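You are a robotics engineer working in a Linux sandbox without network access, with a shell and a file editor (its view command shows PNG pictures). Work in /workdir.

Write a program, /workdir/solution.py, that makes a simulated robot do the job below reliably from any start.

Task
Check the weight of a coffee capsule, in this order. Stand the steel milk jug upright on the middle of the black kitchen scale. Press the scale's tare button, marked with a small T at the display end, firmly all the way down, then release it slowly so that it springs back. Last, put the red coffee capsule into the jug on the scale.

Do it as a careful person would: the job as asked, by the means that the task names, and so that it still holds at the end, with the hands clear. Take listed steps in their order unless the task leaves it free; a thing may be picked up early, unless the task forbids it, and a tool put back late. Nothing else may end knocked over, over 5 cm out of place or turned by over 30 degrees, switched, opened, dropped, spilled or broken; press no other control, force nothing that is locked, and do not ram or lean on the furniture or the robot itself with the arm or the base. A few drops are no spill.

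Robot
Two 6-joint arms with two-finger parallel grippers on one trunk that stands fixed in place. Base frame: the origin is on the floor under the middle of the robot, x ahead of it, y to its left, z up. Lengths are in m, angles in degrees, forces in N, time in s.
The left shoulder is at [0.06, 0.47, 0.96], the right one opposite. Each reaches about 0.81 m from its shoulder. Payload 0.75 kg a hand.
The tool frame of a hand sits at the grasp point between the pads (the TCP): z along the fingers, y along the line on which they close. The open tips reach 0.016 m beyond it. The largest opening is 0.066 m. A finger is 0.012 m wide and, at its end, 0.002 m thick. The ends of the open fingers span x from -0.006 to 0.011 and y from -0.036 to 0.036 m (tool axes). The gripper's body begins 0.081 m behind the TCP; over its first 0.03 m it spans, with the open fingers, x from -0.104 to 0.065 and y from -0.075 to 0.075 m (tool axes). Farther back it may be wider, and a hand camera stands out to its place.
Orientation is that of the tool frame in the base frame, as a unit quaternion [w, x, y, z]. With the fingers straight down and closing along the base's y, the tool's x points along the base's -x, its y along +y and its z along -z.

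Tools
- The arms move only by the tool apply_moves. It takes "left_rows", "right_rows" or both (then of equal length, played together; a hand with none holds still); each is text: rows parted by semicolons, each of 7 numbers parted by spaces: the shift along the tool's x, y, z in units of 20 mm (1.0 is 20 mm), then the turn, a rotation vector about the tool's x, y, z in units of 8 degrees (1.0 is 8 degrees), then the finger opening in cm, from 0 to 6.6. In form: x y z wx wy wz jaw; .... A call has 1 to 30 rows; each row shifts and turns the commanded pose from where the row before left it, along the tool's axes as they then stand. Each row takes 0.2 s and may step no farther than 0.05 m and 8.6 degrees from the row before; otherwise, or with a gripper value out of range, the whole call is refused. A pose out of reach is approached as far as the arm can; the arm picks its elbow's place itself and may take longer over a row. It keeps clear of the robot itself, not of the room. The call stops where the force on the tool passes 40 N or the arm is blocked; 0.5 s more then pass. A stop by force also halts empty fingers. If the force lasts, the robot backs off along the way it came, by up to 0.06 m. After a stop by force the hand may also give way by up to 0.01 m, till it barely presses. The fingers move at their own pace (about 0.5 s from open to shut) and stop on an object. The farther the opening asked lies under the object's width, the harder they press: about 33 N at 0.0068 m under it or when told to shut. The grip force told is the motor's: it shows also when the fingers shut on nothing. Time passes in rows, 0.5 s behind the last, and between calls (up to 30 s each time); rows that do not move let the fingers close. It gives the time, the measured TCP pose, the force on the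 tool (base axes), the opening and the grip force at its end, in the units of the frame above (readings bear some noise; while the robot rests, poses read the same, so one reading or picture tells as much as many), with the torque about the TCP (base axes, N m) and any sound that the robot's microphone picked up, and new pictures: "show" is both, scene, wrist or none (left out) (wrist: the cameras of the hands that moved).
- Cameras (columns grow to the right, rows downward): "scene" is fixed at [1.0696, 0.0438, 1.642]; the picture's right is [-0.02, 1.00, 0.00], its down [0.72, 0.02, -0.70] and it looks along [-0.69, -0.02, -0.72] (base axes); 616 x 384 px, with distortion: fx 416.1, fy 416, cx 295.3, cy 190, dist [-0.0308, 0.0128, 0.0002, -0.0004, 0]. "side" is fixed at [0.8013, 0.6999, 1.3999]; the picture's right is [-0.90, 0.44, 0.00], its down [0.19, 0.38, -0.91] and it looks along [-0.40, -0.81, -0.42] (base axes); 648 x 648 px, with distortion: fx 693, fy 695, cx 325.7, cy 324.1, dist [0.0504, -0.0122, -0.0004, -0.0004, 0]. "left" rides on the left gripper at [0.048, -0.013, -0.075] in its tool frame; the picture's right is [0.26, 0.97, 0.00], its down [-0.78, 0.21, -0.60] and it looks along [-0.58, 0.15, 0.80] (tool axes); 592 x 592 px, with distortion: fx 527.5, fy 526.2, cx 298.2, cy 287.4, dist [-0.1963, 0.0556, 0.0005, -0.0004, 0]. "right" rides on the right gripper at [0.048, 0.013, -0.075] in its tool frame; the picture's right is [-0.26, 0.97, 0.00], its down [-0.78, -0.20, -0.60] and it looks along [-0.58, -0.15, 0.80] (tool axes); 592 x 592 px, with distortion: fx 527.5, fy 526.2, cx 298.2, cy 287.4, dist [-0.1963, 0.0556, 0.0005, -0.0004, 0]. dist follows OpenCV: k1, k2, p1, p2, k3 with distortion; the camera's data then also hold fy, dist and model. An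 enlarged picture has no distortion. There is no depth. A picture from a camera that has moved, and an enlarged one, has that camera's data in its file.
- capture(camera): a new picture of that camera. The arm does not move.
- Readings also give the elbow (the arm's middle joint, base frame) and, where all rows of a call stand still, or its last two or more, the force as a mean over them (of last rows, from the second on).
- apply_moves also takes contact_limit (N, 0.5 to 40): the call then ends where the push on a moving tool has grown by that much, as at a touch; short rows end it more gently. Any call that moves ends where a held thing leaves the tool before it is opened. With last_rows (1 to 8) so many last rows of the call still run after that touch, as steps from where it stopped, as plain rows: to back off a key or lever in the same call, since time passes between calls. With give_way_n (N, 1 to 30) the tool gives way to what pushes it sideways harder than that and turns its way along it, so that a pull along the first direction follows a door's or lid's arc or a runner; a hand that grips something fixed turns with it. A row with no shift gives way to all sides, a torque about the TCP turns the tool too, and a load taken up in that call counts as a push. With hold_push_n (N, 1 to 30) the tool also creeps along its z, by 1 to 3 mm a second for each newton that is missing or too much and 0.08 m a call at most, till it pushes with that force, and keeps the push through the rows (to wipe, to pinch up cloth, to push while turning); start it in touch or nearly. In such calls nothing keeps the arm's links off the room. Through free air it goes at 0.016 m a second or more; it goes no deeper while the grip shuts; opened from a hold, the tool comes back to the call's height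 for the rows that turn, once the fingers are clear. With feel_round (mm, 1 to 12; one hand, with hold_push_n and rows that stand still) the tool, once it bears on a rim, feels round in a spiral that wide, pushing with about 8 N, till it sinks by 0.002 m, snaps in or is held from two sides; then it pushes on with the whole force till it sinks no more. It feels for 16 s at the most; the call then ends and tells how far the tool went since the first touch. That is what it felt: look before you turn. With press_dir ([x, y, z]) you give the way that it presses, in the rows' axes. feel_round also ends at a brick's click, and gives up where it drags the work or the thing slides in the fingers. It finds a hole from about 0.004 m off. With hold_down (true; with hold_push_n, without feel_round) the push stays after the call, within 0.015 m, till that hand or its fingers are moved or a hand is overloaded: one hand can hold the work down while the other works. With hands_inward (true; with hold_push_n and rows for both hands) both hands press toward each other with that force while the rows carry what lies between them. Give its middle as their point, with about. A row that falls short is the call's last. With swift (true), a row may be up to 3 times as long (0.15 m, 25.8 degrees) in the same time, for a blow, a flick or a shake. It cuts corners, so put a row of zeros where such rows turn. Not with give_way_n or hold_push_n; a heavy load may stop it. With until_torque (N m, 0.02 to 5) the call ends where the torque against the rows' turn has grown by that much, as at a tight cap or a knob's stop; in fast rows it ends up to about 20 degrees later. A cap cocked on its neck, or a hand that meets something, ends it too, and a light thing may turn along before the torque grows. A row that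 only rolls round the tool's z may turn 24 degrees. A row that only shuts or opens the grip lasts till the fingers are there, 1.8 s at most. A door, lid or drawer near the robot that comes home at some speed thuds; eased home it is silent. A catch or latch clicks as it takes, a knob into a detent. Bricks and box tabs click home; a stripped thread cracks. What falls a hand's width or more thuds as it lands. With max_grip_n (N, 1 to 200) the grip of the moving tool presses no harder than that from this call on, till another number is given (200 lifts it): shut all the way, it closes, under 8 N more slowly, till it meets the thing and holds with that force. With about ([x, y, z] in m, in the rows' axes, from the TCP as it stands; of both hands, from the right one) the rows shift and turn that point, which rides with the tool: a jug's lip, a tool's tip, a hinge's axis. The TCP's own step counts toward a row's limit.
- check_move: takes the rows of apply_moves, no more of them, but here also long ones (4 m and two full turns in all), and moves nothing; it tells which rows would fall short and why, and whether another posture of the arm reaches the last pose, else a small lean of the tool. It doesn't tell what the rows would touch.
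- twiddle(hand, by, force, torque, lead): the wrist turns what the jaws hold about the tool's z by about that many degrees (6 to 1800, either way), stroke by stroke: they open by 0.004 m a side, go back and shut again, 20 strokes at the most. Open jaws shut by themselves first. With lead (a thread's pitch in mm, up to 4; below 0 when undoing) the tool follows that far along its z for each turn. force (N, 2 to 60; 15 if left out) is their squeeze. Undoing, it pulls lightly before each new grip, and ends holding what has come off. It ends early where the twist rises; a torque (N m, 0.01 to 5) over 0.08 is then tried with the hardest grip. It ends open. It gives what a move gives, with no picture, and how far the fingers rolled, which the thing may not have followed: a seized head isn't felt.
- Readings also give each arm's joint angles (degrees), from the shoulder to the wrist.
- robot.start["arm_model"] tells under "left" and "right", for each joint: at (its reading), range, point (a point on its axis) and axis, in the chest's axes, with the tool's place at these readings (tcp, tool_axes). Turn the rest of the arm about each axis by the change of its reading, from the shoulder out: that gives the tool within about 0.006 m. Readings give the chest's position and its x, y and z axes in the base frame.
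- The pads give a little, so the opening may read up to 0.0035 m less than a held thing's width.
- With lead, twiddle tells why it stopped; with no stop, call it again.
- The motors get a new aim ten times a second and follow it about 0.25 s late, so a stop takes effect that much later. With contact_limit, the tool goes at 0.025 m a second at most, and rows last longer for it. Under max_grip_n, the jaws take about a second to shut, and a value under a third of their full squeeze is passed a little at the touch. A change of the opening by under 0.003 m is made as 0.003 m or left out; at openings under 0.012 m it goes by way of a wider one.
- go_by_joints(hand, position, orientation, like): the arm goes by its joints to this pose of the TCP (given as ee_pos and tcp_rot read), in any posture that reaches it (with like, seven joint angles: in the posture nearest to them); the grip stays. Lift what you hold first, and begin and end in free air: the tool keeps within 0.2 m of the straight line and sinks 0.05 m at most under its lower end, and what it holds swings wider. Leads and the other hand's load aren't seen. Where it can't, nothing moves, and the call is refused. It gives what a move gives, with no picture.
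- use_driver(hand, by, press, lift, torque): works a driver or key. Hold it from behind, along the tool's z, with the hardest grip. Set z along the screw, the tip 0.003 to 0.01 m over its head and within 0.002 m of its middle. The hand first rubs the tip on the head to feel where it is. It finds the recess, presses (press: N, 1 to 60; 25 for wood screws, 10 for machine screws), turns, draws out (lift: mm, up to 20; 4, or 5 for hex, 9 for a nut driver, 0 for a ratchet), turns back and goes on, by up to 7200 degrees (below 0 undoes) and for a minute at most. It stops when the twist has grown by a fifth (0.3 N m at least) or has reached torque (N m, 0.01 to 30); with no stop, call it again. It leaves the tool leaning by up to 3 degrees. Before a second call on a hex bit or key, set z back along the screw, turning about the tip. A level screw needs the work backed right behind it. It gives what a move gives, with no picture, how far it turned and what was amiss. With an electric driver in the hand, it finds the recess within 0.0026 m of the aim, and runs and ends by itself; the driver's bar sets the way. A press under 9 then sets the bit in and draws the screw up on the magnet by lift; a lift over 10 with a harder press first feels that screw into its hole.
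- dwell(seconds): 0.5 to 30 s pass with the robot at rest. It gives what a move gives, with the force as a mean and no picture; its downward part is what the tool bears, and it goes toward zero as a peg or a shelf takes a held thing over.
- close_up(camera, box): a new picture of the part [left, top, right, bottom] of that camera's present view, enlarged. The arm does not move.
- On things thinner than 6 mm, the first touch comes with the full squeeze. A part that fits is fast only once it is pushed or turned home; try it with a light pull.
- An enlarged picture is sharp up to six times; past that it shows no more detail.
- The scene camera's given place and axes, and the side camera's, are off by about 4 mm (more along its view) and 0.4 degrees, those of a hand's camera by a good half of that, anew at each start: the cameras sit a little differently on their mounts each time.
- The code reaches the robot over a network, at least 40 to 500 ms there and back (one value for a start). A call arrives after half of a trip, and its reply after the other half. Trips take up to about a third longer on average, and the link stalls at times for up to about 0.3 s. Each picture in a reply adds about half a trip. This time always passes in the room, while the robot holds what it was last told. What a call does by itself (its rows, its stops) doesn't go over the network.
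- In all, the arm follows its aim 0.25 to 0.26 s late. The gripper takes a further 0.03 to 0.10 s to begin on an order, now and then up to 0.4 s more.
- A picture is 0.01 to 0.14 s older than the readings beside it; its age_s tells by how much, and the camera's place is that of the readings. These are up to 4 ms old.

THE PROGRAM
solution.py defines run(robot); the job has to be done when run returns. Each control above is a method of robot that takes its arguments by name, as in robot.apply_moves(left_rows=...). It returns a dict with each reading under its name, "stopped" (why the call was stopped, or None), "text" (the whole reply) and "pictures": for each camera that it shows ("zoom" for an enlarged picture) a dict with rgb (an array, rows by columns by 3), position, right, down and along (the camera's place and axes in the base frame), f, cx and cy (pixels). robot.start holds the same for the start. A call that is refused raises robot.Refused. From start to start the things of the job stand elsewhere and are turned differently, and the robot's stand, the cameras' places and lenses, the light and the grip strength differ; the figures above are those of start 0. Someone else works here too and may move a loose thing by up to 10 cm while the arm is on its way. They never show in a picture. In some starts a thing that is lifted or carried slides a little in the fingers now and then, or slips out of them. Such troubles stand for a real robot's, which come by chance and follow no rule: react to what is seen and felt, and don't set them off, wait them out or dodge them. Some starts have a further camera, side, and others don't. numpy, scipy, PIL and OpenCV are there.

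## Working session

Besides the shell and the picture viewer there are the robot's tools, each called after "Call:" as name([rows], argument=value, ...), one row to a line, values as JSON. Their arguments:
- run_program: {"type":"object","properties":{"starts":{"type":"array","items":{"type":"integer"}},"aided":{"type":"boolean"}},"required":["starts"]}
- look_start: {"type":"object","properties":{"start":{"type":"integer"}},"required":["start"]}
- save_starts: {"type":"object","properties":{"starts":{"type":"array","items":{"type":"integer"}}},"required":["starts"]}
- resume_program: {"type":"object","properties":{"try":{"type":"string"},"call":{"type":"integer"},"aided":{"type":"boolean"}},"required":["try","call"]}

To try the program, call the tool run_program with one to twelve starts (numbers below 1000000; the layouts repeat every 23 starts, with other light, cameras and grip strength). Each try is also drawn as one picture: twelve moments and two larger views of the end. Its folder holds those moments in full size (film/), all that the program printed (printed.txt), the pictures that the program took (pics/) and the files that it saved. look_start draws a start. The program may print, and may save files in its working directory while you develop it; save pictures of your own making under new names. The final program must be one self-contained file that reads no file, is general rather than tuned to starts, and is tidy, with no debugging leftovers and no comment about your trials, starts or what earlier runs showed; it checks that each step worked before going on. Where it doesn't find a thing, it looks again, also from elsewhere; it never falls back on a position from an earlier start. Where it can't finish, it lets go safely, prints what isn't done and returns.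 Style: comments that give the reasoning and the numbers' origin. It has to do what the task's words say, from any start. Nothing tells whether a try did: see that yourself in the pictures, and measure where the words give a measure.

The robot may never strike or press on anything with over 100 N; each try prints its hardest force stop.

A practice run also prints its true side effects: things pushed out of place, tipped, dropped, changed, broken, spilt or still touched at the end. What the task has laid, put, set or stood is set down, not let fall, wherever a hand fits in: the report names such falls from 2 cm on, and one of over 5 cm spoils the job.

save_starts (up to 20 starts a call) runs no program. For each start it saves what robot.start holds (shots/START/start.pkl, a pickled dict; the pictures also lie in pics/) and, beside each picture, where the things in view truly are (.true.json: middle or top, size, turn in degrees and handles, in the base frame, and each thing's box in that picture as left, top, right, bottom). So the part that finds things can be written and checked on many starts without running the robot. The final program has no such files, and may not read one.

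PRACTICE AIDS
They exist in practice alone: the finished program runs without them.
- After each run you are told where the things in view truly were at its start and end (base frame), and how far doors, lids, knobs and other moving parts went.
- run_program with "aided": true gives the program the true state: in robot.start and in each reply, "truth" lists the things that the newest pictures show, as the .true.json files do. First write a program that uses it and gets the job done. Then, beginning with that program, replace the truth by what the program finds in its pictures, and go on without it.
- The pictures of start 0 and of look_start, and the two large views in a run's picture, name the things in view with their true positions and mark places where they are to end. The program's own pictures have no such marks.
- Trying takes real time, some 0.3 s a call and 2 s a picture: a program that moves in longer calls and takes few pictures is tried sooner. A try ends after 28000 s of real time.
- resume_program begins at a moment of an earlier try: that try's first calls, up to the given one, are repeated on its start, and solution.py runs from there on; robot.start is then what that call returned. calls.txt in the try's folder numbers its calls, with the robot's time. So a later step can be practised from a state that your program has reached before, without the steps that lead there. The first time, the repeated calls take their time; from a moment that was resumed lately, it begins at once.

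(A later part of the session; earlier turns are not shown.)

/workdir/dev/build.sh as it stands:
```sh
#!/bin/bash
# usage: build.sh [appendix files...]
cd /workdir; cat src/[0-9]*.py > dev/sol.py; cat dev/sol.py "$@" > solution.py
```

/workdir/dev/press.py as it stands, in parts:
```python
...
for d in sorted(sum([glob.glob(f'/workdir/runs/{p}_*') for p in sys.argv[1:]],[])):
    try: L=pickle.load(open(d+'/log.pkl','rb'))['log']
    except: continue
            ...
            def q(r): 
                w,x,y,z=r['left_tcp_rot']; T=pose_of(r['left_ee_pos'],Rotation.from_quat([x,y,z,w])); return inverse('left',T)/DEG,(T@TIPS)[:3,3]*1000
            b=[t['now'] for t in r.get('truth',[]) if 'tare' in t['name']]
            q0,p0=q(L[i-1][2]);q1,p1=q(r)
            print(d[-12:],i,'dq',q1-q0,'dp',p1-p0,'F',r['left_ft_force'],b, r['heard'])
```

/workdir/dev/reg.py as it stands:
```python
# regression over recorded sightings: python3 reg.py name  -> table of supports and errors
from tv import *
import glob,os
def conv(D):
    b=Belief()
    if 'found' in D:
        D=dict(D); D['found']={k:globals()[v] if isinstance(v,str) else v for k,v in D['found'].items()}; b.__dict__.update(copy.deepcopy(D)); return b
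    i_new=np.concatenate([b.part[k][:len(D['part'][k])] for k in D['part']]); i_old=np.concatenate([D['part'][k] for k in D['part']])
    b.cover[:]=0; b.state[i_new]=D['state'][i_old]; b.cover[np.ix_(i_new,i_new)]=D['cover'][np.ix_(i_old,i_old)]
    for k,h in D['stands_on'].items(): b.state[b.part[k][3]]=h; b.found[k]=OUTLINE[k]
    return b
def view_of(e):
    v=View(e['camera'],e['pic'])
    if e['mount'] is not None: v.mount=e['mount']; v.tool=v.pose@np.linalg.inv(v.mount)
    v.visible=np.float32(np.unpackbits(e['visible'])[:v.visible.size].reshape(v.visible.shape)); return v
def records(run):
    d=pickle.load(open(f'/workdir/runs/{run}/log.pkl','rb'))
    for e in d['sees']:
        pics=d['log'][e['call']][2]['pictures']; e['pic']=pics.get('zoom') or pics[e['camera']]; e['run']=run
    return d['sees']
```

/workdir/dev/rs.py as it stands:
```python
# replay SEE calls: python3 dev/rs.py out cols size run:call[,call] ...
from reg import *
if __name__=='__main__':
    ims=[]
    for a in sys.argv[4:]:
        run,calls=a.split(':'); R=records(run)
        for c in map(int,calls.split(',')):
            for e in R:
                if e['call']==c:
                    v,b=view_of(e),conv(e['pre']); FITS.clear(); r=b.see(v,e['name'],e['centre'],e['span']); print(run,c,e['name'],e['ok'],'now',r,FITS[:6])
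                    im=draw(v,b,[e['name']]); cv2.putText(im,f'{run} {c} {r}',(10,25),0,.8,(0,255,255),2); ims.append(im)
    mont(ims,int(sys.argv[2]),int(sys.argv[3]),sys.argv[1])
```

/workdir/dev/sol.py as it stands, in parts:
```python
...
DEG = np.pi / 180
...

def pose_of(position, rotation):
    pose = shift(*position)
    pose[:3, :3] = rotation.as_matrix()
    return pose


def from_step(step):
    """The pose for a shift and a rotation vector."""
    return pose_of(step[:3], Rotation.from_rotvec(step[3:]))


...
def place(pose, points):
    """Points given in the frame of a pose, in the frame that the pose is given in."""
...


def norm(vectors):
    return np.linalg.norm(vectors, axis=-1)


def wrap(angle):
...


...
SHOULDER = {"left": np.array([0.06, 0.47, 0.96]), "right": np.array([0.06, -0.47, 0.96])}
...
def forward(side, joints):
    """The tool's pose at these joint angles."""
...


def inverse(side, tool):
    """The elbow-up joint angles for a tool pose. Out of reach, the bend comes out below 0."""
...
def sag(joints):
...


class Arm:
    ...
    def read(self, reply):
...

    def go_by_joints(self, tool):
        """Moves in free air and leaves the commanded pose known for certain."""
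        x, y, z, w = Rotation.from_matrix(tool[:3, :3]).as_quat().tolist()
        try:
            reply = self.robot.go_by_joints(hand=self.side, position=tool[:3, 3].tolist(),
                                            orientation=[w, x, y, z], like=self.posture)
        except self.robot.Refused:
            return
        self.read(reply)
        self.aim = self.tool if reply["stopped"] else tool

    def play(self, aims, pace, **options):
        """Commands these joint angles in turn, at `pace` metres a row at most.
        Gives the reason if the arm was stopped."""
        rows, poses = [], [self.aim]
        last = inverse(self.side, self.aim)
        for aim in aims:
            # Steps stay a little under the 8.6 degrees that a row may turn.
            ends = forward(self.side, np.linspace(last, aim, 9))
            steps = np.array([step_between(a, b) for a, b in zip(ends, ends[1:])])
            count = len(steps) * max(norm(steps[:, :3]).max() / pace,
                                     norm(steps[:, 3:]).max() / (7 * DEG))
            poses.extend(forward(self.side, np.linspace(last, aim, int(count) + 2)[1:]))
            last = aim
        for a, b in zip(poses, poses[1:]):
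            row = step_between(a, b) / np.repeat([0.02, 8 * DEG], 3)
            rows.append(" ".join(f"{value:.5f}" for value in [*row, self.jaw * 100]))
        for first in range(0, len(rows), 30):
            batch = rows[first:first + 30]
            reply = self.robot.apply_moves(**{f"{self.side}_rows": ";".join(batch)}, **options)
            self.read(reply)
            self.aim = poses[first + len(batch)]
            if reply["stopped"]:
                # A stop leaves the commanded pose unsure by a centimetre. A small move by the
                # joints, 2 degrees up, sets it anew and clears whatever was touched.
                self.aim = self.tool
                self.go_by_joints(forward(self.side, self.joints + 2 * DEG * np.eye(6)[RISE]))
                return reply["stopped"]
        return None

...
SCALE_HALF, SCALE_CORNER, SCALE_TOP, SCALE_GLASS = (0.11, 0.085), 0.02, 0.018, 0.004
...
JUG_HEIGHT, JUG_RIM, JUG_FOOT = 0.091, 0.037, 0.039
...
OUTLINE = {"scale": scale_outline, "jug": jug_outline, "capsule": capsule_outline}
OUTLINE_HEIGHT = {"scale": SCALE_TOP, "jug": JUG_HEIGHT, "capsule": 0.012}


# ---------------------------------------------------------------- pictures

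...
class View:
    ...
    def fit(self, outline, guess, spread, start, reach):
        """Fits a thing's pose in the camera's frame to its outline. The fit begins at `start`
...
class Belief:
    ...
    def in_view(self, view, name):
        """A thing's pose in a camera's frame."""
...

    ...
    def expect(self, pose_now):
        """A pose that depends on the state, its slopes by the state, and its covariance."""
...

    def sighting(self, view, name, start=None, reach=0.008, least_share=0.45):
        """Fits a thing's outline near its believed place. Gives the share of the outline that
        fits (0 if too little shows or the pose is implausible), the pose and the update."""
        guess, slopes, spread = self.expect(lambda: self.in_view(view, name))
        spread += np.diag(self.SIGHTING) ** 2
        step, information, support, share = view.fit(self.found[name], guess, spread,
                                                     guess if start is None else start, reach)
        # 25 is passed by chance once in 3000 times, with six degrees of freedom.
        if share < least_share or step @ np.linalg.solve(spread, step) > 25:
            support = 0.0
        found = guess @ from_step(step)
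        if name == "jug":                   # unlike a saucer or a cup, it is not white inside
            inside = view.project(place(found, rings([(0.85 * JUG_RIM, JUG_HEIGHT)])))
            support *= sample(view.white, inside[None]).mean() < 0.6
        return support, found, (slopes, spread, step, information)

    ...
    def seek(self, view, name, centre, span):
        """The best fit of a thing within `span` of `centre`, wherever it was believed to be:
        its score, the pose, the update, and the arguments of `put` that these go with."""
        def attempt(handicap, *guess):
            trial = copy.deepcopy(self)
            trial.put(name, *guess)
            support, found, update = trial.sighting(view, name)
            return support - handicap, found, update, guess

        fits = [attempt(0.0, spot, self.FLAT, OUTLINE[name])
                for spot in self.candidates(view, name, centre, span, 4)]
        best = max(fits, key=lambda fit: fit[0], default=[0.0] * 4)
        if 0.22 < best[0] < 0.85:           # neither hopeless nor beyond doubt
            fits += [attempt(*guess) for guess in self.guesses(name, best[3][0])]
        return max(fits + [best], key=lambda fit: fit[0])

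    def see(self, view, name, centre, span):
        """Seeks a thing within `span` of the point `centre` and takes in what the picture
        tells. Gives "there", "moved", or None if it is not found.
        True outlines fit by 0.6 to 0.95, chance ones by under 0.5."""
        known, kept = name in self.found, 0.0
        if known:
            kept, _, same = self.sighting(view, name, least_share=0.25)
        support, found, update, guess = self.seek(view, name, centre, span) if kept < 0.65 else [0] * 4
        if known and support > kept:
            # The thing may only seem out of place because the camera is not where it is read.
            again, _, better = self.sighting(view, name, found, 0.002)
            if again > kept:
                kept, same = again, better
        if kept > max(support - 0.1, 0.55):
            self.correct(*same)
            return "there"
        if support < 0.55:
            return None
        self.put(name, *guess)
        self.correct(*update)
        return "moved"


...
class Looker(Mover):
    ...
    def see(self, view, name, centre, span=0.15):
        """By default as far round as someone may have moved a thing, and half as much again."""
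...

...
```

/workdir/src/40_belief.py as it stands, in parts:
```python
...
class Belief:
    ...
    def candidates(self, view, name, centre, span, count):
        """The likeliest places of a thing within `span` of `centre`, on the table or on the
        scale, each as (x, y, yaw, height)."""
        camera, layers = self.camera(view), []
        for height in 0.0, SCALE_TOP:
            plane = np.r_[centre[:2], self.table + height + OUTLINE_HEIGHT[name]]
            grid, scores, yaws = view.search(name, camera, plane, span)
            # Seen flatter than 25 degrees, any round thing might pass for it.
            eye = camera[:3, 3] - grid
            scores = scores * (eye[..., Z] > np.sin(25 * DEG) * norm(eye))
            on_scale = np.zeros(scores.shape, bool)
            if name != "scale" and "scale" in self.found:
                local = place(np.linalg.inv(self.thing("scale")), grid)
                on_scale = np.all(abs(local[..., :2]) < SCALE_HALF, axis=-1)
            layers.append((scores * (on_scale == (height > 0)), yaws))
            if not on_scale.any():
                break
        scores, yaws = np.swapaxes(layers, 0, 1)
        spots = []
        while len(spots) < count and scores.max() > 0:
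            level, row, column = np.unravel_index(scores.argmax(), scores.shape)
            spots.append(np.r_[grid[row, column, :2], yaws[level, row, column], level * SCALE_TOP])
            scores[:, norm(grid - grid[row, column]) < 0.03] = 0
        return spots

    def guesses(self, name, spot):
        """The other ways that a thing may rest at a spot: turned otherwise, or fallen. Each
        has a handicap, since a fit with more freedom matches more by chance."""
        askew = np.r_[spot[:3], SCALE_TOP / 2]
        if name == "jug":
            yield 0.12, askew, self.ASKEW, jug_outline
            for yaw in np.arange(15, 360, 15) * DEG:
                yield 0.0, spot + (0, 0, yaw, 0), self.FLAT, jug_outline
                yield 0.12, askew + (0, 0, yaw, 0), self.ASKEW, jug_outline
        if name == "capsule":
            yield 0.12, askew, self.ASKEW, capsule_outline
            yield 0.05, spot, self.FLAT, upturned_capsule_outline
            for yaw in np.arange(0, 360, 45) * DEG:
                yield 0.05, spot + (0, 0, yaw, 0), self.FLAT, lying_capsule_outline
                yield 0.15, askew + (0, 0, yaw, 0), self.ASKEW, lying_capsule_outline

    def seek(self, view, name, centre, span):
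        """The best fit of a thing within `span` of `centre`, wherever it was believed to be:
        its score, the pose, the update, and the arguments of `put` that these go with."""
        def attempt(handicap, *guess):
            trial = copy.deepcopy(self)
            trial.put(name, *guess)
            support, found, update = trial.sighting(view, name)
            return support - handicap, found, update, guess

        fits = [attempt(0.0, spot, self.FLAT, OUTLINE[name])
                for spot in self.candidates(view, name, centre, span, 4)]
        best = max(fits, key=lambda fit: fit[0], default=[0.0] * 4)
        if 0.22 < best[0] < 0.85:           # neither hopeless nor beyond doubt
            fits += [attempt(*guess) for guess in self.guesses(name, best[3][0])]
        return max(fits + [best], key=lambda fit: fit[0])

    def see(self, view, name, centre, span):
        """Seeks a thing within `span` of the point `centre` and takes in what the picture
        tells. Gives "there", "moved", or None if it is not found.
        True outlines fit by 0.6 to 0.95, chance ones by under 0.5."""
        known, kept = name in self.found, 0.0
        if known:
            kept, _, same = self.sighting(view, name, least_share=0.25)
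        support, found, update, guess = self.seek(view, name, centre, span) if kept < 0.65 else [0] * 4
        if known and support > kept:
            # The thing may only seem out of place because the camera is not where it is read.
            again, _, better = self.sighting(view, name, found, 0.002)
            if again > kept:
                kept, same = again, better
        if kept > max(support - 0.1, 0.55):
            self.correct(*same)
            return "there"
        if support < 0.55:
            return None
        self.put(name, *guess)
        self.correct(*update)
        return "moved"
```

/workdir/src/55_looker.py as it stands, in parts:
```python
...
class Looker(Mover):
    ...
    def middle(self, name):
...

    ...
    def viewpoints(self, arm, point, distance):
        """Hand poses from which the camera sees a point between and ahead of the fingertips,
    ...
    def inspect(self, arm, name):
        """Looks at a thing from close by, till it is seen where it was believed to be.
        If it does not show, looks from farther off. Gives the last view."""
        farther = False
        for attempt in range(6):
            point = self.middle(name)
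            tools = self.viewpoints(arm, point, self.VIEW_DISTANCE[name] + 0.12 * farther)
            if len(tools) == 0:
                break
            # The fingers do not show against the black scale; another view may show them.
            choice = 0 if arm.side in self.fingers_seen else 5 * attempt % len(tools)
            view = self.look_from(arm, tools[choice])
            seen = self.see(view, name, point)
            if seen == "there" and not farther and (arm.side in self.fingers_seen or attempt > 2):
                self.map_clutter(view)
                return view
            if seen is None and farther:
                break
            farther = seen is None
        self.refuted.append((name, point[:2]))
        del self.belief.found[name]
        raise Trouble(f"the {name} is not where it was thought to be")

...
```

```bash
cd /workdir; export OMP_NUM_THREADS=1; PYTHONPATH=$PYTHONPATH:dev python3 dev/rs.py dev/m0.png 3 520 020_start8:29 020_start25:49 021_start53:25 018_start11:12,42 021_start55:35; grep -h "SEE.*scale" runs/020_start8/debug.txt runs/020_start25/debug.txt | cut -c1-170
```

```text
020_start8 29 scale moved now moved [(0.26, 0.92), (0.59, 0.89), (0.3, 0.89), (0.28, 0.95), (0.35, 0.97), (0.09, 0.96)]
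020_start25 49 scale moved now moved [(0.31, 0.87), (0.56, 0.82), (0.36, 0.97), (0.35, 0.87), (0.34, 0.94), (0.0, 0.0)]
021_start53 25 scale there now there [(0.6, 0.76), (0.59, 0.76), (0.2, 0.79), (0.16, 0.86), (0.17, 0.72)]
018_start11 12 scale there now there [(0.28, 0.77), (0.71, 0.76), (0.23, 0.83), (0.33, 0.85), (0.17, 0.85), (0.71, 0.76)]
018_start11 42 scale there now there [(0.7, 0.68)]
021_start55 35 scale there now there [(0.77, 0.67)]
 #4 SEE scene scale moved 0.90/1.0 0.29/1.0 0.37/1.0 ..4 max 0.90/1.0 scale z0 tilt0 chg [669.4 175.    0.3] err [ 2.4 -5.   0.3] table 898.9
 #29 SEE left scale moved 0.25/0.9 0.59/0.9 0.30/0.9 ..6 max 0.59/0.9 scale z0 tilt0 chg [  -7.9    8.2 -177. ] err [  -2.1    7.9 -176.6] table 901.9
 #31 SEE left scale moved 0.52/0.9 0.92/0.9 0.37/0.9 ..6 max 0.92/0.9 scale z0 tilt0 chg [ 11.9   7.3 179.5] err [ 9.9 15.2  2.8] table 901.9
 #33 SEE left scale there 0.87/0.9  chg [ 0.8  0.9 -0.2] err [10.7 16.1  2.6] table 902.0
 #44 SEE left scale there 0.93/1.0  chg [ 0.2 -0.  -0.1] err [11.   9.3  1.7] table 901.7
 #57 SEE scene scale there 0.83/0.6  chg [-0.8 -0.1 -0.3] err [8.  2.2 0.4] table 901.6
 #65 SEE left scale there 0.91/0.9  chg [ 0.1  0.2 -0.1] err [9.1 3.7 0.8] table 901.4
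 #4 SEE scene scale moved 0.89/1.0 0.31/1.0 0.35/1.0 ..4 max 0.89/1.0 scale z0 tilt0 chg [605.2  16.7   0. ] err [  7.2 -13.3   0. ] table 899.6
 #49 SEE left scale moved 0.31/0.9 0.55/0.8 0.36/1.0 ..6 max 0.55/0.8 scale z0 tilt0 chg [-27.7   1.5 177. ] err [-19.   -3.7 177. ] table 899.7
 #51 SEE left scale moved 0.57/0.8 0.78/0.9 0.38/0.9 ..6 max 0.78/0.9 scale z0 tilt0 chg [ 13.6  -0.  179.9] err [-5.4 -3.8 -3.1] table 900.1
 #53 SEE left scale there 0.88/0.9  chg [ 2.5  0.7 -0.2] err [-3.  -3.1 -3.3] table 900.4
 #71 SEE left scale there 0.89/0.9  chg [0.4 0.  0.1] err [ 6.1  2.8 -0.3] table 900.1
 #86 SEE scene scale there 0.86/0.7  chg [ 1.3 -0.4  0.2] err [ 6.1 -1.3 -0.4] table 900.0
 #94 SEE left scale there 0.87/0.7  chg [ 0.2  0.1 -0. ] err [ 5.9  0.9 -0.4] table 900.5
```

View /workdir/dev/m0.png

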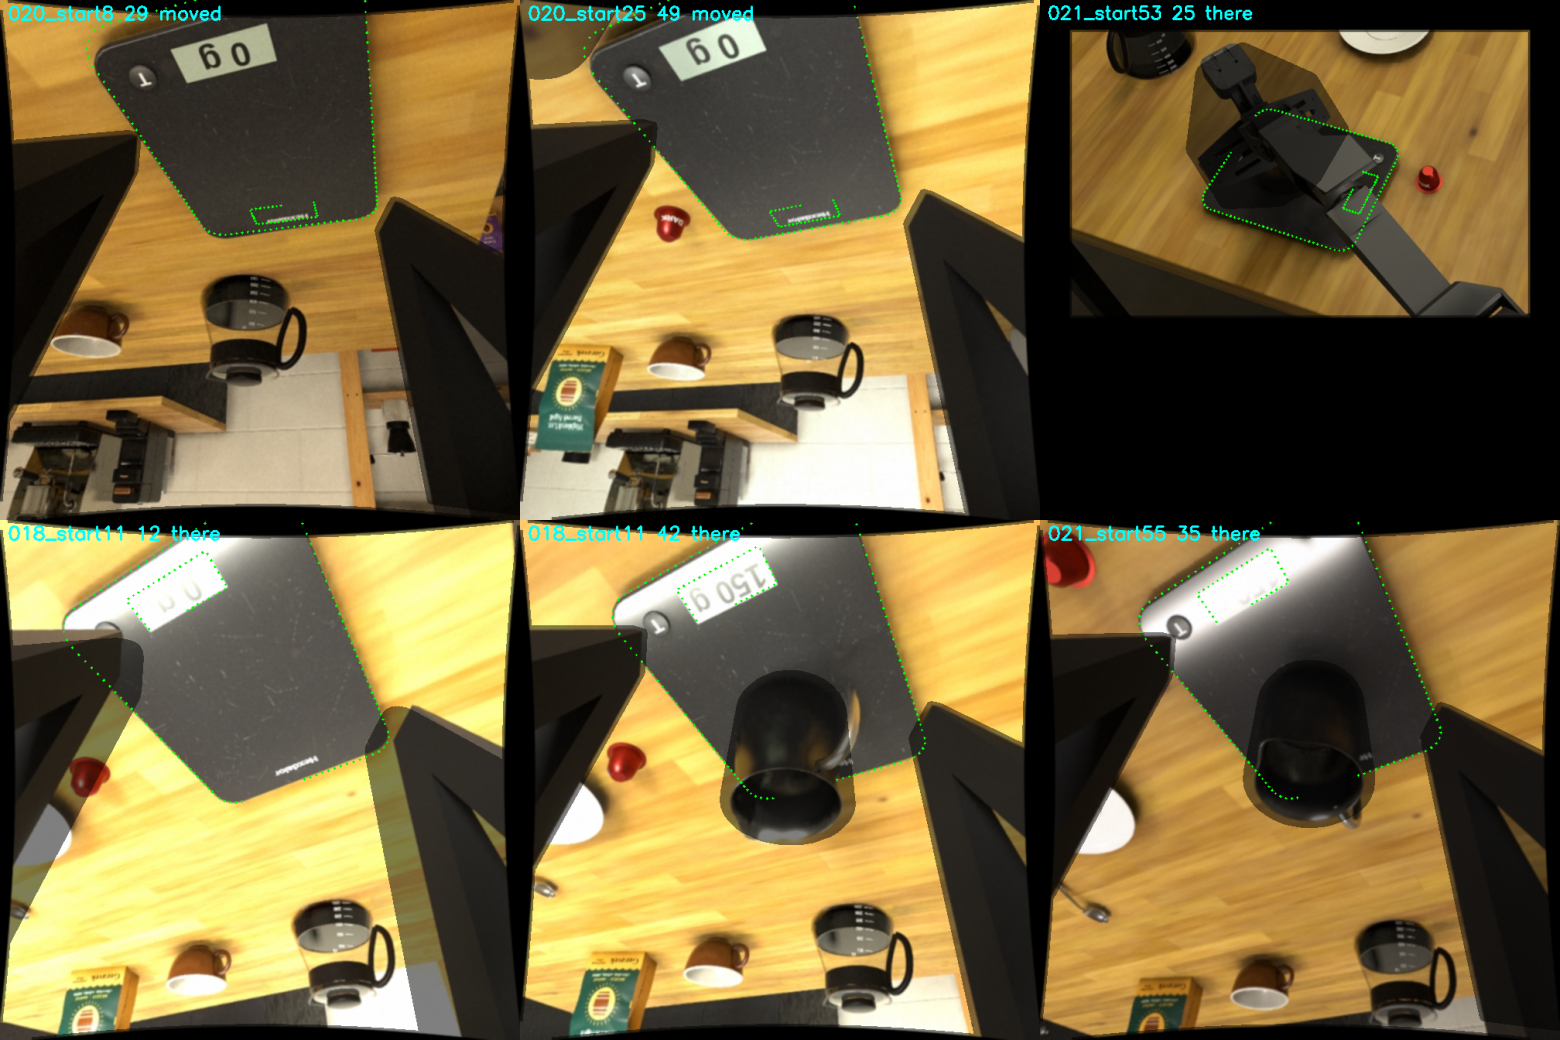

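```bash
cd /workdir; python3 - <<'EOF'
p='src/40_belief.py'; s=open(p).read()
s=s.replace('''    def sighting(self, view, name, start=None, reach=0.008, least_share=0.45):
        """Fits a thing's outline near its believed place. Gives the share of the outline that
        fits (0 if too little shows or the pose is implausible), the pose and the update."""
        guess, slopes, spread = self.expect(lambda: self.in_view(view, name))
        spread += np.diag(self.SIGHTING) ** 2
        step, information, support, share = view.fit(self.found[name], guess, spread,
                                                     guess if start is None else start, reach)
''','''    def sighting(self, view, name, start=None, least_share=0.45):
        """Fits a thing's outline near its believed place, or refines a fit from `start`. Gives
        the share of the outline that fits (0 if too little shows or the pose is implausible),
        the pose and the update."""
        guess, slopes, spread = self.expect(lambda: self.in_view(view, name))
        spread += np.diag(self.SIGHTING) ** 2
        start, reach = (guess, REACH[name]) if start is None else (start, 0.002)
        step, information, support, share = view.fit(self.found[name], guess, spread, start, reach)
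''')
s=s.replace("self.sighting(view, name, found, 0.002)","self.sighting(view, name, found)")
s=s.replace('''        best = max(fits, key=lambda fit: fit[0], default=[0.0] * 4)
        if 0.22 < best[0] < 0.85:           # neither hopeless nor beyond doubt
''','''        best = max(fits, key=lambda fit: fit[0], default=[0.0] * 4)
        if name == "scale" and fits:
            # Only the display, a fifth of the outline, tells the ends apart, and it may be
            # hidden. So both ways are tried, and a known scale is not lightly turned round.
            spots = best[3][0] + np.outer((0, np.pi), (0, 0, 1, 0))
            turned = (name in self.found) * (np.cos(spots[:, 2] - self[name][2]) < 0)
            fits = [attempt(0.2 * t, spot, self.FLAT, scale_outline) for t, spot in zip(turned, spots)]
        elif 0.22 < best[0] < 0.85:         # neither hopeless nor beyond doubt
''')
s=s.replace("        return max(fits + [best], key=lambda fit: fit[0])","        return max(fits, key=lambda fit: fit[0], default=best)")
open(p,'w').write(s)
p='src/30_vision.py'; s=open(p).read()
s=s.replace('''OUTLINE_HEIGHT = {"scale": SCALE_TOP, "jug": JUG_HEIGHT, "capsule": 0.012}
''','''OUTLINE_HEIGHT = {"scale": SCALE_TOP, "jug": JUG_HEIGHT, "capsule": 0.012}
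# How far from its expected place an edge is sought: less than half way to the next one alike.
REACH = {"scale": 0.02, "jug": 0.008, "capsule": 0.008}
''')
open(p,'w').write(s)
EOF
dev/build.sh dev/dbg.py
cat > dev/r_scale.py <<'EOF'
from reg import *
import sol
recs=[]
for d in sorted(sum([glob.glob(f'/workdir/runs/{p}_*') for p in sys.argv[2:]],[])):
    try: recs+=[e for e in records(os.path.basename(d)) if e['name']=='scale' and not (d.endswith('021_start51') and e['call']>12)]
    except Exception as e: continue
out=[]
for e in recs:
    v=view_of(e); row=[]
    for reach in eval(sys.argv[1]):
        sol.REACH['scale']=reach; b=conv(e['pre']); r=b.see(v,'scale',e['centre'],e['span'])
        s=b.sighting(v,'scale',b.in_view(v,'scale'),least_share=.25)[0] if r else 0
        er=b['scale'][:3]-e['truth']['scale'] if 'scale' in e['truth'] else np.zeros(3)
        row.append((r,round(float(s),2),round(float(norm(er[:2])*1000),1),round(float(wrap(er[2])/DEG),1)))
    out.append(row)
    if len({r[0] for r in row}|{e['ok']})>1 or np.ptp([r[1] for r in row])>.1: print(e['run'],e['call'],e['camera'],e['ok'],row)
print(len(out),np.mean([[r[1] for r in row] for row in out],axis=0))
EOF
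PYTHONPATH=$PYTHONPATH:dev OMP_NUM_THREADS=1 timeout 570 python3 -u dev/r_scale.py "(.008,.014,.02)" 020 021
```

```text
020_start25 49 left moved [('there', 0.67, 6.6, -0.2), ('there', 0.66, 6.7, -0.2), ('there', 0.66, 6.6, -0.1)]
020_start25 51 left moved [('moved', 0.72, 5.3, 176.7), ('there', 0.57, 18.2, 177.8), ('there', 0.57, 18.1, 177.8)]
020_start8 29 left moved [('there', 0.67, 3.8, 0.6), ('there', 0.68, 3.8, 0.6), ('there', 0.66, 3.8, 0.6)]
020_start8 31 left moved [('there', 0.75, 17.1, -178.1), ('there', 0.75, 17.1, -178.1), ('there', 0.74, 17.1, -178.1)]
021_start51 12 left moved [('there', 0.93, 6.4, -0.1), ('there', 0.93, 6.4, -0.1), ('there', 0.94, 6.4, -0.1)]
021_start53 25 scene there [('moved', 0.93, 5.6, 179.3), ('moved', 0.93, 5.6, 179.3), ('moved', 0.93, 5.6, 179.3)]
149 [0.85 0.85 0.85]
```

```bash
cd /workdir; python3 - <<'EOF'
p='src/40_belief.py'; s=open(p).read()
s=s.replace("start, reach = (guess, REACH[name]) if start is None else (start, 0.002)","start, reach = (guess, 0.008) if start is None else (start, 0.002)")
s=s.replace('''            # Only the display, a fifth of the outline, tells the ends apart, and it may be
            # hidden. So both ways are tried, and a known scale is not lightly turned round.
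            spots = best[3][0] + np.outer((0, np.pi), (0, 0, 1, 0))
            turned = (name in self.found) * (np.cos(spots[:, 2] - self[name][2]) < 0)
            fits = [attempt(0.2 * t, spot, self.FLAT, scale_outline) for t, spot in zip(turned, spots)]
''','''            # Only the display tells the ends apart, and it may be hidden. So a known scale
            # keeps its way round; an unknown one is tried both ways.
            spots = best[3][0] + np.outer((0, np.pi), (0, 0, 1, 0))
            fits = [attempt(0.0, spot, self.FLAT, scale_outline) for spot in spots
                    if name not in self.found or np.cos(spot[2] - self[name][2]) >= 0]
''')
open(p,'w').write(s)
p='src/30_vision.py'; s=open(p).read()
s=s.replace('''# How far from its expected place an edge is sought: less than half way to the next one alike.
REACH = {"scale": 0.02, "jug": 0.008, "capsule": 0.008}
''','')
open(p,'w').write(s)
EOF
dev/build.sh dev/dbg.py; export OMP_NUM_THREADS=1; PYTHONPATH=$PYTHONPATH:dev python3 dev/rs.py dev/m0.png 3 600 020_start8:29 020_start25:49 021_start51:12
```

```text
020_start8 29 scale moved now there [(0.26, 0.92), (0.59, 0.89), (0.3, 0.89), (0.28, 0.95), (0.35, 0.97), (0.46, 0.66)]
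020_start25 49 scale moved now there [(0.31, 0.87), (0.56, 0.82), (0.36, 0.97), (0.35, 0.87), (0.34, 0.94), (0.63, 0.62)]
021_start51 12 scale moved now there [(0.47, 0.89), (0.74, 0.92), (0.36, 0.93), (0.39, 0.99), (0.34, 0.98), (0.76, 0.78)]
```

View /workdir/dev/m0.png

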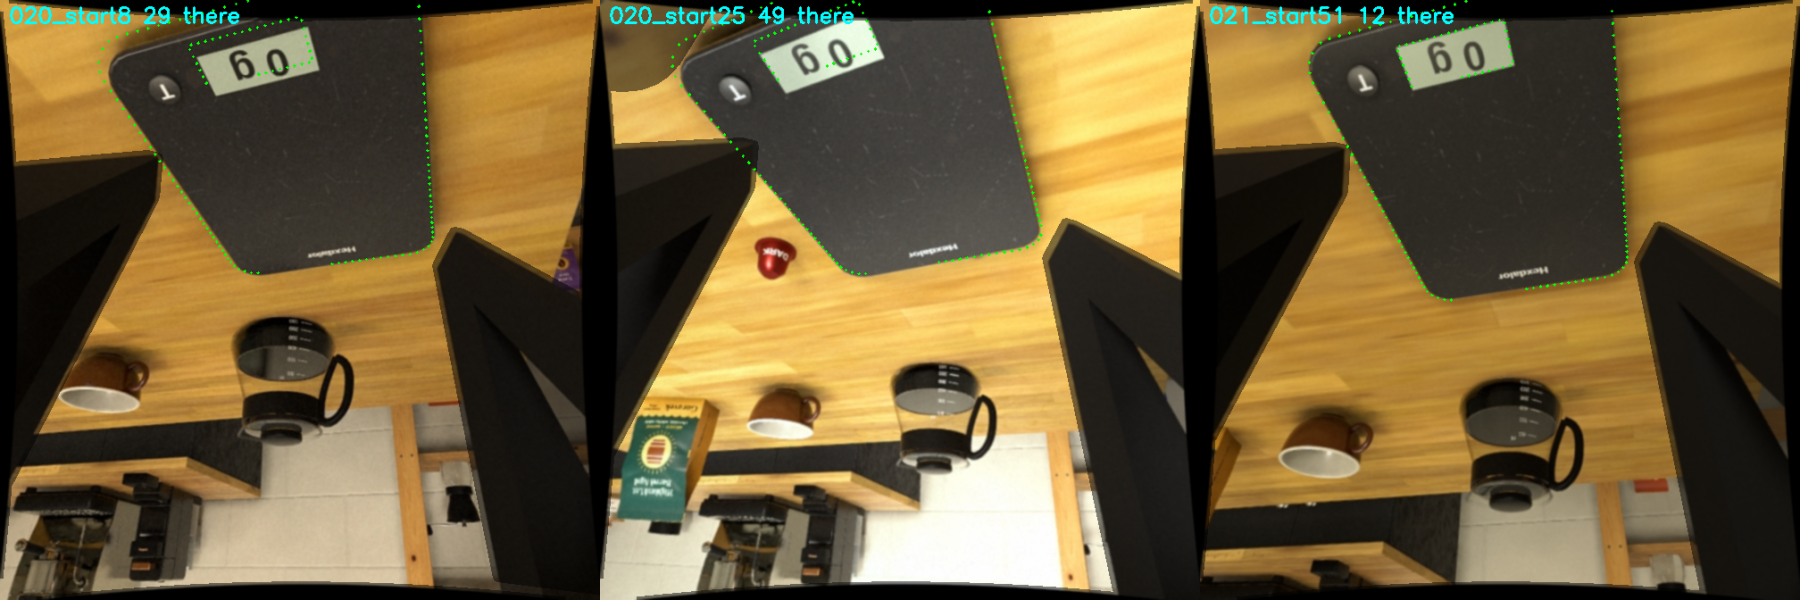

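```bash
cd /workdir; python3 - <<'EOF'
p='src/40_belief.py'; s=open(p).read()
a=s.index('        if name == "scale" and fits:'); b=s.index('            fits += [attempt(*guess)')
s=s[:a]+'        if 0.22 < best[0] < 0.85:           # neither hopeless nor beyond doubt\n'+s[b:]
s=s.replace('''        scores, yaws = np.swapaxes(layers, 0, 1)
        spots = []
''','''        scores, yaws = np.swapaxes(layers, 0, 1)
        if name == "scale" and name in self.found:
            # Only the display tells its ends apart, and may be hidden: it keeps its way round.
            yaws = self[name][2] + wrap(2 * (yaws - self[name][2])) / 2
        spots = []
''')
s=s.replace('''        askew = np.r_[spot[:3], SCALE_TOP / 2]
        if name == "jug":
''','''        askew = np.r_[spot[:3], SCALE_TOP / 2]
        if name == "scale":                 # seen at a slant, the search may get only one end right
            for slide in np.outer((-0.02, -0.01, 0.01, 0.02), (np.cos(spot[2]), np.sin(spot[2]))):
                for yaw in [0] if name in self.found else [0, np.pi]:
                    yield 0.0, spot + (*slide, yaw, 0), self.FLAT, scale_outline
        if name == "jug":
''')
s=s.replace('''        support, found, update, guess = self.seek(view, name, centre, span) if kept < 0.65 else [0] * 4
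''','''        # The scale's long sides alone make up 0.65, so more is asked of it before it is sure.
        sure = kept > (0.85 if name == "scale" else 0.65)
        support, found, update, guess = [0] * 4 if sure else self.seek(view, name, centre, span)
''')
open(p,'w').write(s)
p='src/55_looker.py'; s=open(p).read()
s=s.replace('''            tools = self.viewpoints(arm, point, self.VIEW_DISTANCE[name] + 0.12 * farther)
''','''            # The scale's near end looms large, so the aim is 3 cm to that side of its middle.
            toward = (SHOULDER[arm.side] - point) * (1, 1, 0)
            aim = point + (name == "scale") * 0.03 * toward / norm(toward)
            tools = self.viewpoints(arm, aim, self.VIEW_DISTANCE[name] + 0.12 * farther)
''')
open(p,'w').write(s)
EOF
dev/build.sh dev/dbg.py; export OMP_NUM_THREADS=1; PYTHONPATH=$PYTHONPATH:dev python3 dev/rs.py dev/m0.png 3 500 020_start8:29 020_start25:49 021_start51:12; 
cat > dev/r_scale.py <<'EOF'
from reg import *
recs=[]
for d in sorted(sum([glob.glob(f'/workdir/runs/{p}_*') for p in sys.argv[1:]],[])):
    try: recs+=[e for e in records(os.path.basename(d)) if e['name']=='scale' and not (d.endswith('021_start51') and e['call']>12)]
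    except Exception as e: continue
out=[]
for e in recs:
    v=view_of(e); row=[]
    for k in 0,1:
        if k: b=conv(e['pre']); r=b.see(v,'scale',e['centre'],e['span'])
        else: b=conv(e['post']); r=e['ok']
        s=b.sighting(v,'scale',b.in_view(v,'scale'),least_share=.25)[0] if r else 0
        er=b['scale'][:3]-e['truth']['scale'] if 'scale' in e['truth'] else np.zeros(3)
        row.append((r,round(float(s),2),round(float(norm(er[:2])*1000),1),round(float(wrap(er[2])/DEG),1)))
    out.append(row)
    if row[0][0]!=row[1][0] or abs(row[0][1]-row[1][1])>.05 or 0<row[1][1]<.7: print(e['run'],e['call'],e['camera'],row)
print(len(out),np.mean([[r[1] for r in row] for row in out],axis=0))
EOF
PYTHONPATH=$PYTHONPATH:dev timeout 570 python3 -u dev/r_scale.py 018 019 020 021
```

```text
020_start8 29 scale moved now there [(0.26, 0.92), (0.46, 0.66), (0.29, 0.87), (0.43, 0.94), (0.35, 0.74), (0.44, 0.52)]
020_start25 49 scale moved now there [(0.31, 0.87), (0.63, 0.62), (0.35, 0.84), (0.35, 0.87), (0.34, 0.94), (0.65, 0.46)]
021_start51 12 scale moved now there [(0.47, 0.89), (0.76, 0.78), (0.28, 0.92), (0.45, 0.99), (0.34, 0.98), (0.65, 0.52)]
019_start15 50 left [('there', 0.88, 3.4, -0.4), ('there', 0.93, 3.4, -0.4)]
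019_start15 75 left [('there', 0.7, 2.6, -0.2), ('there', 0.68, 2.7, -0.2)]
019_start15 102 left [('there', 0.7, 2.7, -0.1), ('there', 0.69, 2.7, -0.1)]
019_start8 86 left [('there', 0.69, 9.4, 0.3), ('there', 0.69, 9.4, 0.3)]
020_start14 33 left [('there', 0.63, 5.2, 0.2), ('there', 0.63, 5.2, 0.2)]
020_start25 49 left [('moved', 0.55, 19.4, 177.0), ('there', 0.93, 7.6, -0.4)]
020_start25 51 left [('moved', 0.85, 6.6, -3.1), ('moved', 0.72, 5.3, 176.7)]
020_start8 29 left [('moved', 0.56, 8.2, -176.6), ('there', 1.0, 6.0, 0.4)]
020_start8 31 left [('moved', 0.9, 18.1, 2.8), ('there', 0.75, 17.1, -178.1)]
021_start47 83 left [('there', 0.73, 5.5, -0.0), ('there', 0.83, 5.5, -0.0)]
021_start51 12 left [('moved', 0.74, 12.9, -177.2), ('there', 0.93, 6.4, -0.1)]
021_start53 25 scene [('there', 0.6, 5.6, -0.4), ('there', 0.6, 5.6, -0.4)]
322 [0.83 0.84]
```

```bash
cd /workdir; export OMP_NUM_THREADS=1; PYTHONPATH=$PYTHONPATH:dev python3 dev/rs.py dev/m0.png 3 600 020_start14:33 019_start15:75 019_start8:86; grep -B3 -A8 "#33 SEE" runs/020_start14/debug.txt | cut -c1-180
```

```text
020_start14 33 scale there now there [(0.6, 0.85), (0.65, 0.85), (0.34, 0.92), (0.27, 0.8), (0.4, 0.9), (0.38, 0.81)]
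019_start15 75 scale there now there [(0.67, 0.7), (0.77, 0.7), (0.52, 0.44), (0.33, 0.36), (0.43, 0.53), (0.45, 0.7)]
019_start8 86 scale there now there [(0.66, 0.7), (0.66, 0.7), (0.47, 0.64), (0.07, 0.66), (0.31, 0.63), (0.47, 0.7)]
 #31 SEE left scale there 0.90/0.8  chg [ 0.1 -0.4 -0. ] err [-3.1 -4.7  0.3] table 900.6
  #32 t64 left to [ 514.  235. 1058.] miss [-1.  -0.3  2.3] bend 56 open 66.1 F [21.2, -9.3, 9.8]
SEE_FINGERS #33 left True [ 2.2  0.8 -0.9]
 #33 SEE left scale there 0.60/0.8 0.65/0.8 0.34/0.9 ..6 max 0.65/0.8  chg [ 1.1 -0.5 -0.1] err [-1.4 -5.   0.2] table 901.2
  #34 t68 left to [ 328.   61. 1078.] miss [-0.3 -1.   1.6] bend 42 open 66.1 F [-13.3, 20.5, -14.5]
 #35 SEE left jug there 0.85/1.0  chg [-4.8  2.3  3.4] err [-1.2 -3.4  0.4] table 901.1
PLAN #35 jug c7.0 left lean40 bend82 roll-10 gap 49 -> [627.3  79.  919.1] yaw -45
  #36 t71 left to [ 320.   16. 1012.] miss [-0.3  0.2  0.6] bend 84 open 66.1 F [9.5, -15.3, 2.7]
 #37 SEE left jug there 0.78/0.9  chg [ 0.3  0.4 -0.2] err [-0.9 -3.   0.2] table 900.9
  #39 t74 left to [336. -10. 973.] miss [ 0.3  1.9 -1.1] bend 83 open 36.0 F [-8.7, 14.9, -1.1]
  #40 t75 left to [336. -10. 973.] miss [-1.3  0.1 -1.4] bend 82 open 36.0 F [-7.8, 15.6, -4.9]
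GRASP #41 jug opening 4.9
```

View /workdir/dev/m0.png

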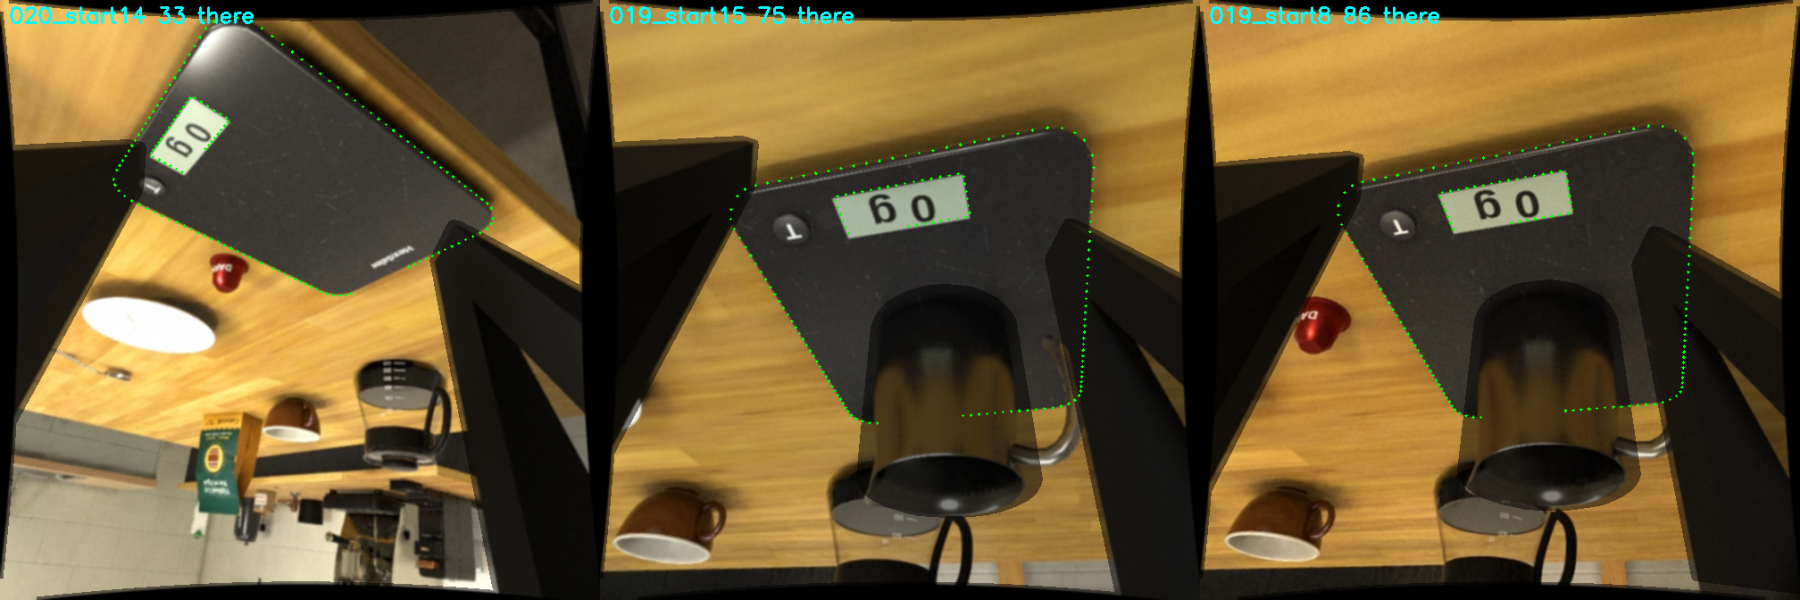

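```bash
cd /workdir; cat > dev/stiff.py <<'EOF'
from tv import *
import glob
def tool(r,side='left'):
    w,x,y,z=r[side+'_tcp_rot']; return pose_of(r[side+'_ee_pos'],Rotation.from_quat([x,y,z,w]))
D=[]
for d in sorted(glob.glob('/workdir/runs/021_*')):
    L=pickle.load(open(d+'/log.pkl','rb'))['log']; aim=None
    for n,kw,r in L:
        if n=='go_by_joints' and kw['hand']=='left':
            w,x,y,z=kw['orientation']; aim=pose_of(kw['position'],Rotation.from_quat([x,y,z,w]))
        elif n=='apply_moves' and 'left_rows' in kw and aim is not None:
            if r['stopped']: aim=None; continue
            for row in kw['left_rows'].split(';'):
                aim=aim@from_step(np.array(row.split(),float)[:6]*np.repeat([.02,8*DEG],3))
            T=tool(r);q=inverse('left',T);qa=inverse('left',aim)
            J=[]
            for e in np.eye(6)*1e-6:
                T2=forward('left',q+e); J.append(np.r_[(T2-T)[:3,3],Rotation.from_matrix(T2[:3,:3]@T[:3,:3].T).as_rotvec()]/1e-6)
            tau=np.array(J)@np.r_[r['left_ft_force'],r['left_wrist_torque']]
            D.append(np.r_[q,qa-q+sag(q),tau])
D=np.array(D);print(len(D))
for j in range(6):
    x=D[:,6+j];y=-D[:,12+j];k,c=np.polyfit(x,y,1);print(j,'k',round(k,1),'c',round(c,2),'res',round(np.std(y-k*x-c),2),'sd',round(y.std(),2))
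EOF
PYTHONPATH=$PYTHONPATH:dev OMP_NUM_THREADS=1 timeout 500 python3 dev/stiff.py
```

```text
642
0 k 32.2 c 0.02 res 0.76 sd 0.77
1 k 40.7 c 0.82 res 2.45 sd 2.61
2 k 116.7 c -0.74 res 3.96 sd 4.32
3 k 7.4 c -0.02 res 0.22 sd 0.22
4 k -3.0 c -0.33 res 3.15 sd 3.15
5 k 0.7 c -0.0 res 0.05 sd 0.05
```

```bash
cd /workdir; cat >> dev/stiff.py <<'EOF'
EOF
python3 - <<'EOF'
s=open('/workdir/dev/stiff.py').read()
s=s.replace("D.append(np.r_[q,qa-q+sag(q),tau])","J=np.array(J);D.append(np.r_[q,qa-q+sag(q),J[:,:3]@r['left_ft_force'],J[:,3:]@r['left_wrist_torque'],r['left_ft_force'],r['left_wrist_torque'],J.ravel()])")
s=s[:s.index("for j in range(6):")]+'''
for j in range(6):
    y=D[:,6+j]/DEG;A=np.c_[D[:,12+j],D[:,18+j],np.ones(len(D))];c=np.linalg.lstsq(A,y,rcond=None)[0];print(j,'deg per Nm (F,M,1)',c,'res',round(np.std(y-A@c),2),'sd',round(y.std(),2))
# force as a linear map of the joint errors, by the pseudo-inverse of the position Jacobian
J=D[:,30:].reshape(-1,6,6); e=D[:,6:12]
for name,P,y in (('pinv3',np.linalg.pinv(J[:,:,:3]),D[:,24:27]),('inv6F',np.linalg.inv(J)[:,:3],D[:,24:27]),('inv6M',np.linalg.inv(J)[:,3:],D[:,27:30]),('pinvM',np.linalg.pinv(J[:,:,3:]),D[:,27:30])):
    A=np.concatenate([P*e[:,None],P],axis=2).reshape(-1,12);c=np.linalg.lstsq(A,-y.ravel(),rcond=None)[0];print(name,c,'res',np.std(-y.ravel()-A@c),y.std())
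'''
open('/workdir/dev/stiff.py','w').write(s)
EOF
PYTHONPATH=$PYTHONPATH:dev OMP_NUM_THREADS=1 timeout 500 python3 dev/stiff.py
```

```text
642
0 deg per Nm (F,M,1) [-0.06 -0.16  0.02] res 0.23 sd 0.24
1 deg per Nm (F,M,1) [-0.17 -0.05 -0.47] res 1.21 sd 1.29
2 deg per Nm (F,M,1) [-0.08 -0.38  0.17] res 0.77 sd 0.85
3 deg per Nm (F,M,1) [-0.23 -0.79 -0.05] res 0.29 sd 0.3
4 deg per Nm (F,M,1) [-0.   -0.41 -0.14] res 0.53 sd 0.55
5 deg per Nm (F,M,1) [4306316.34      -0.62       0.05] res 0.33 sd 0.33
pinv3 [-2.97e+01  1.53e+02  2.04e+02 -2.97e+02  2.15e+02  4.88e+10 -7.01e-01  4.81e+00  5.16e+00  2.35e+00 -7.02e+00 -2.66e+08] res 8.056468137639046 10.713165952069943
inv6F [ 36.46 103.2   38.39 -16.63 -93.52 -18.82  -1.25  -1.63   2.16   0.08   2.4    1.06] res 7.741072793708448 10.713165952069943
inv6M [-5.9  -3.85 -1.24  1.44  5.67 -0.33  0.17 -0.29  0.11  0.05 -0.01 -0.  ] res 0.18408831639926942 0.19614681403363368
pinvM [        2.01        -7.37         7.35         5.13        33.89         5.83        -0.02 -32221596.55 -32221596.46         0.01        -0.02        -0.03] res 0.18577490006705144 0.19614681403363368
```

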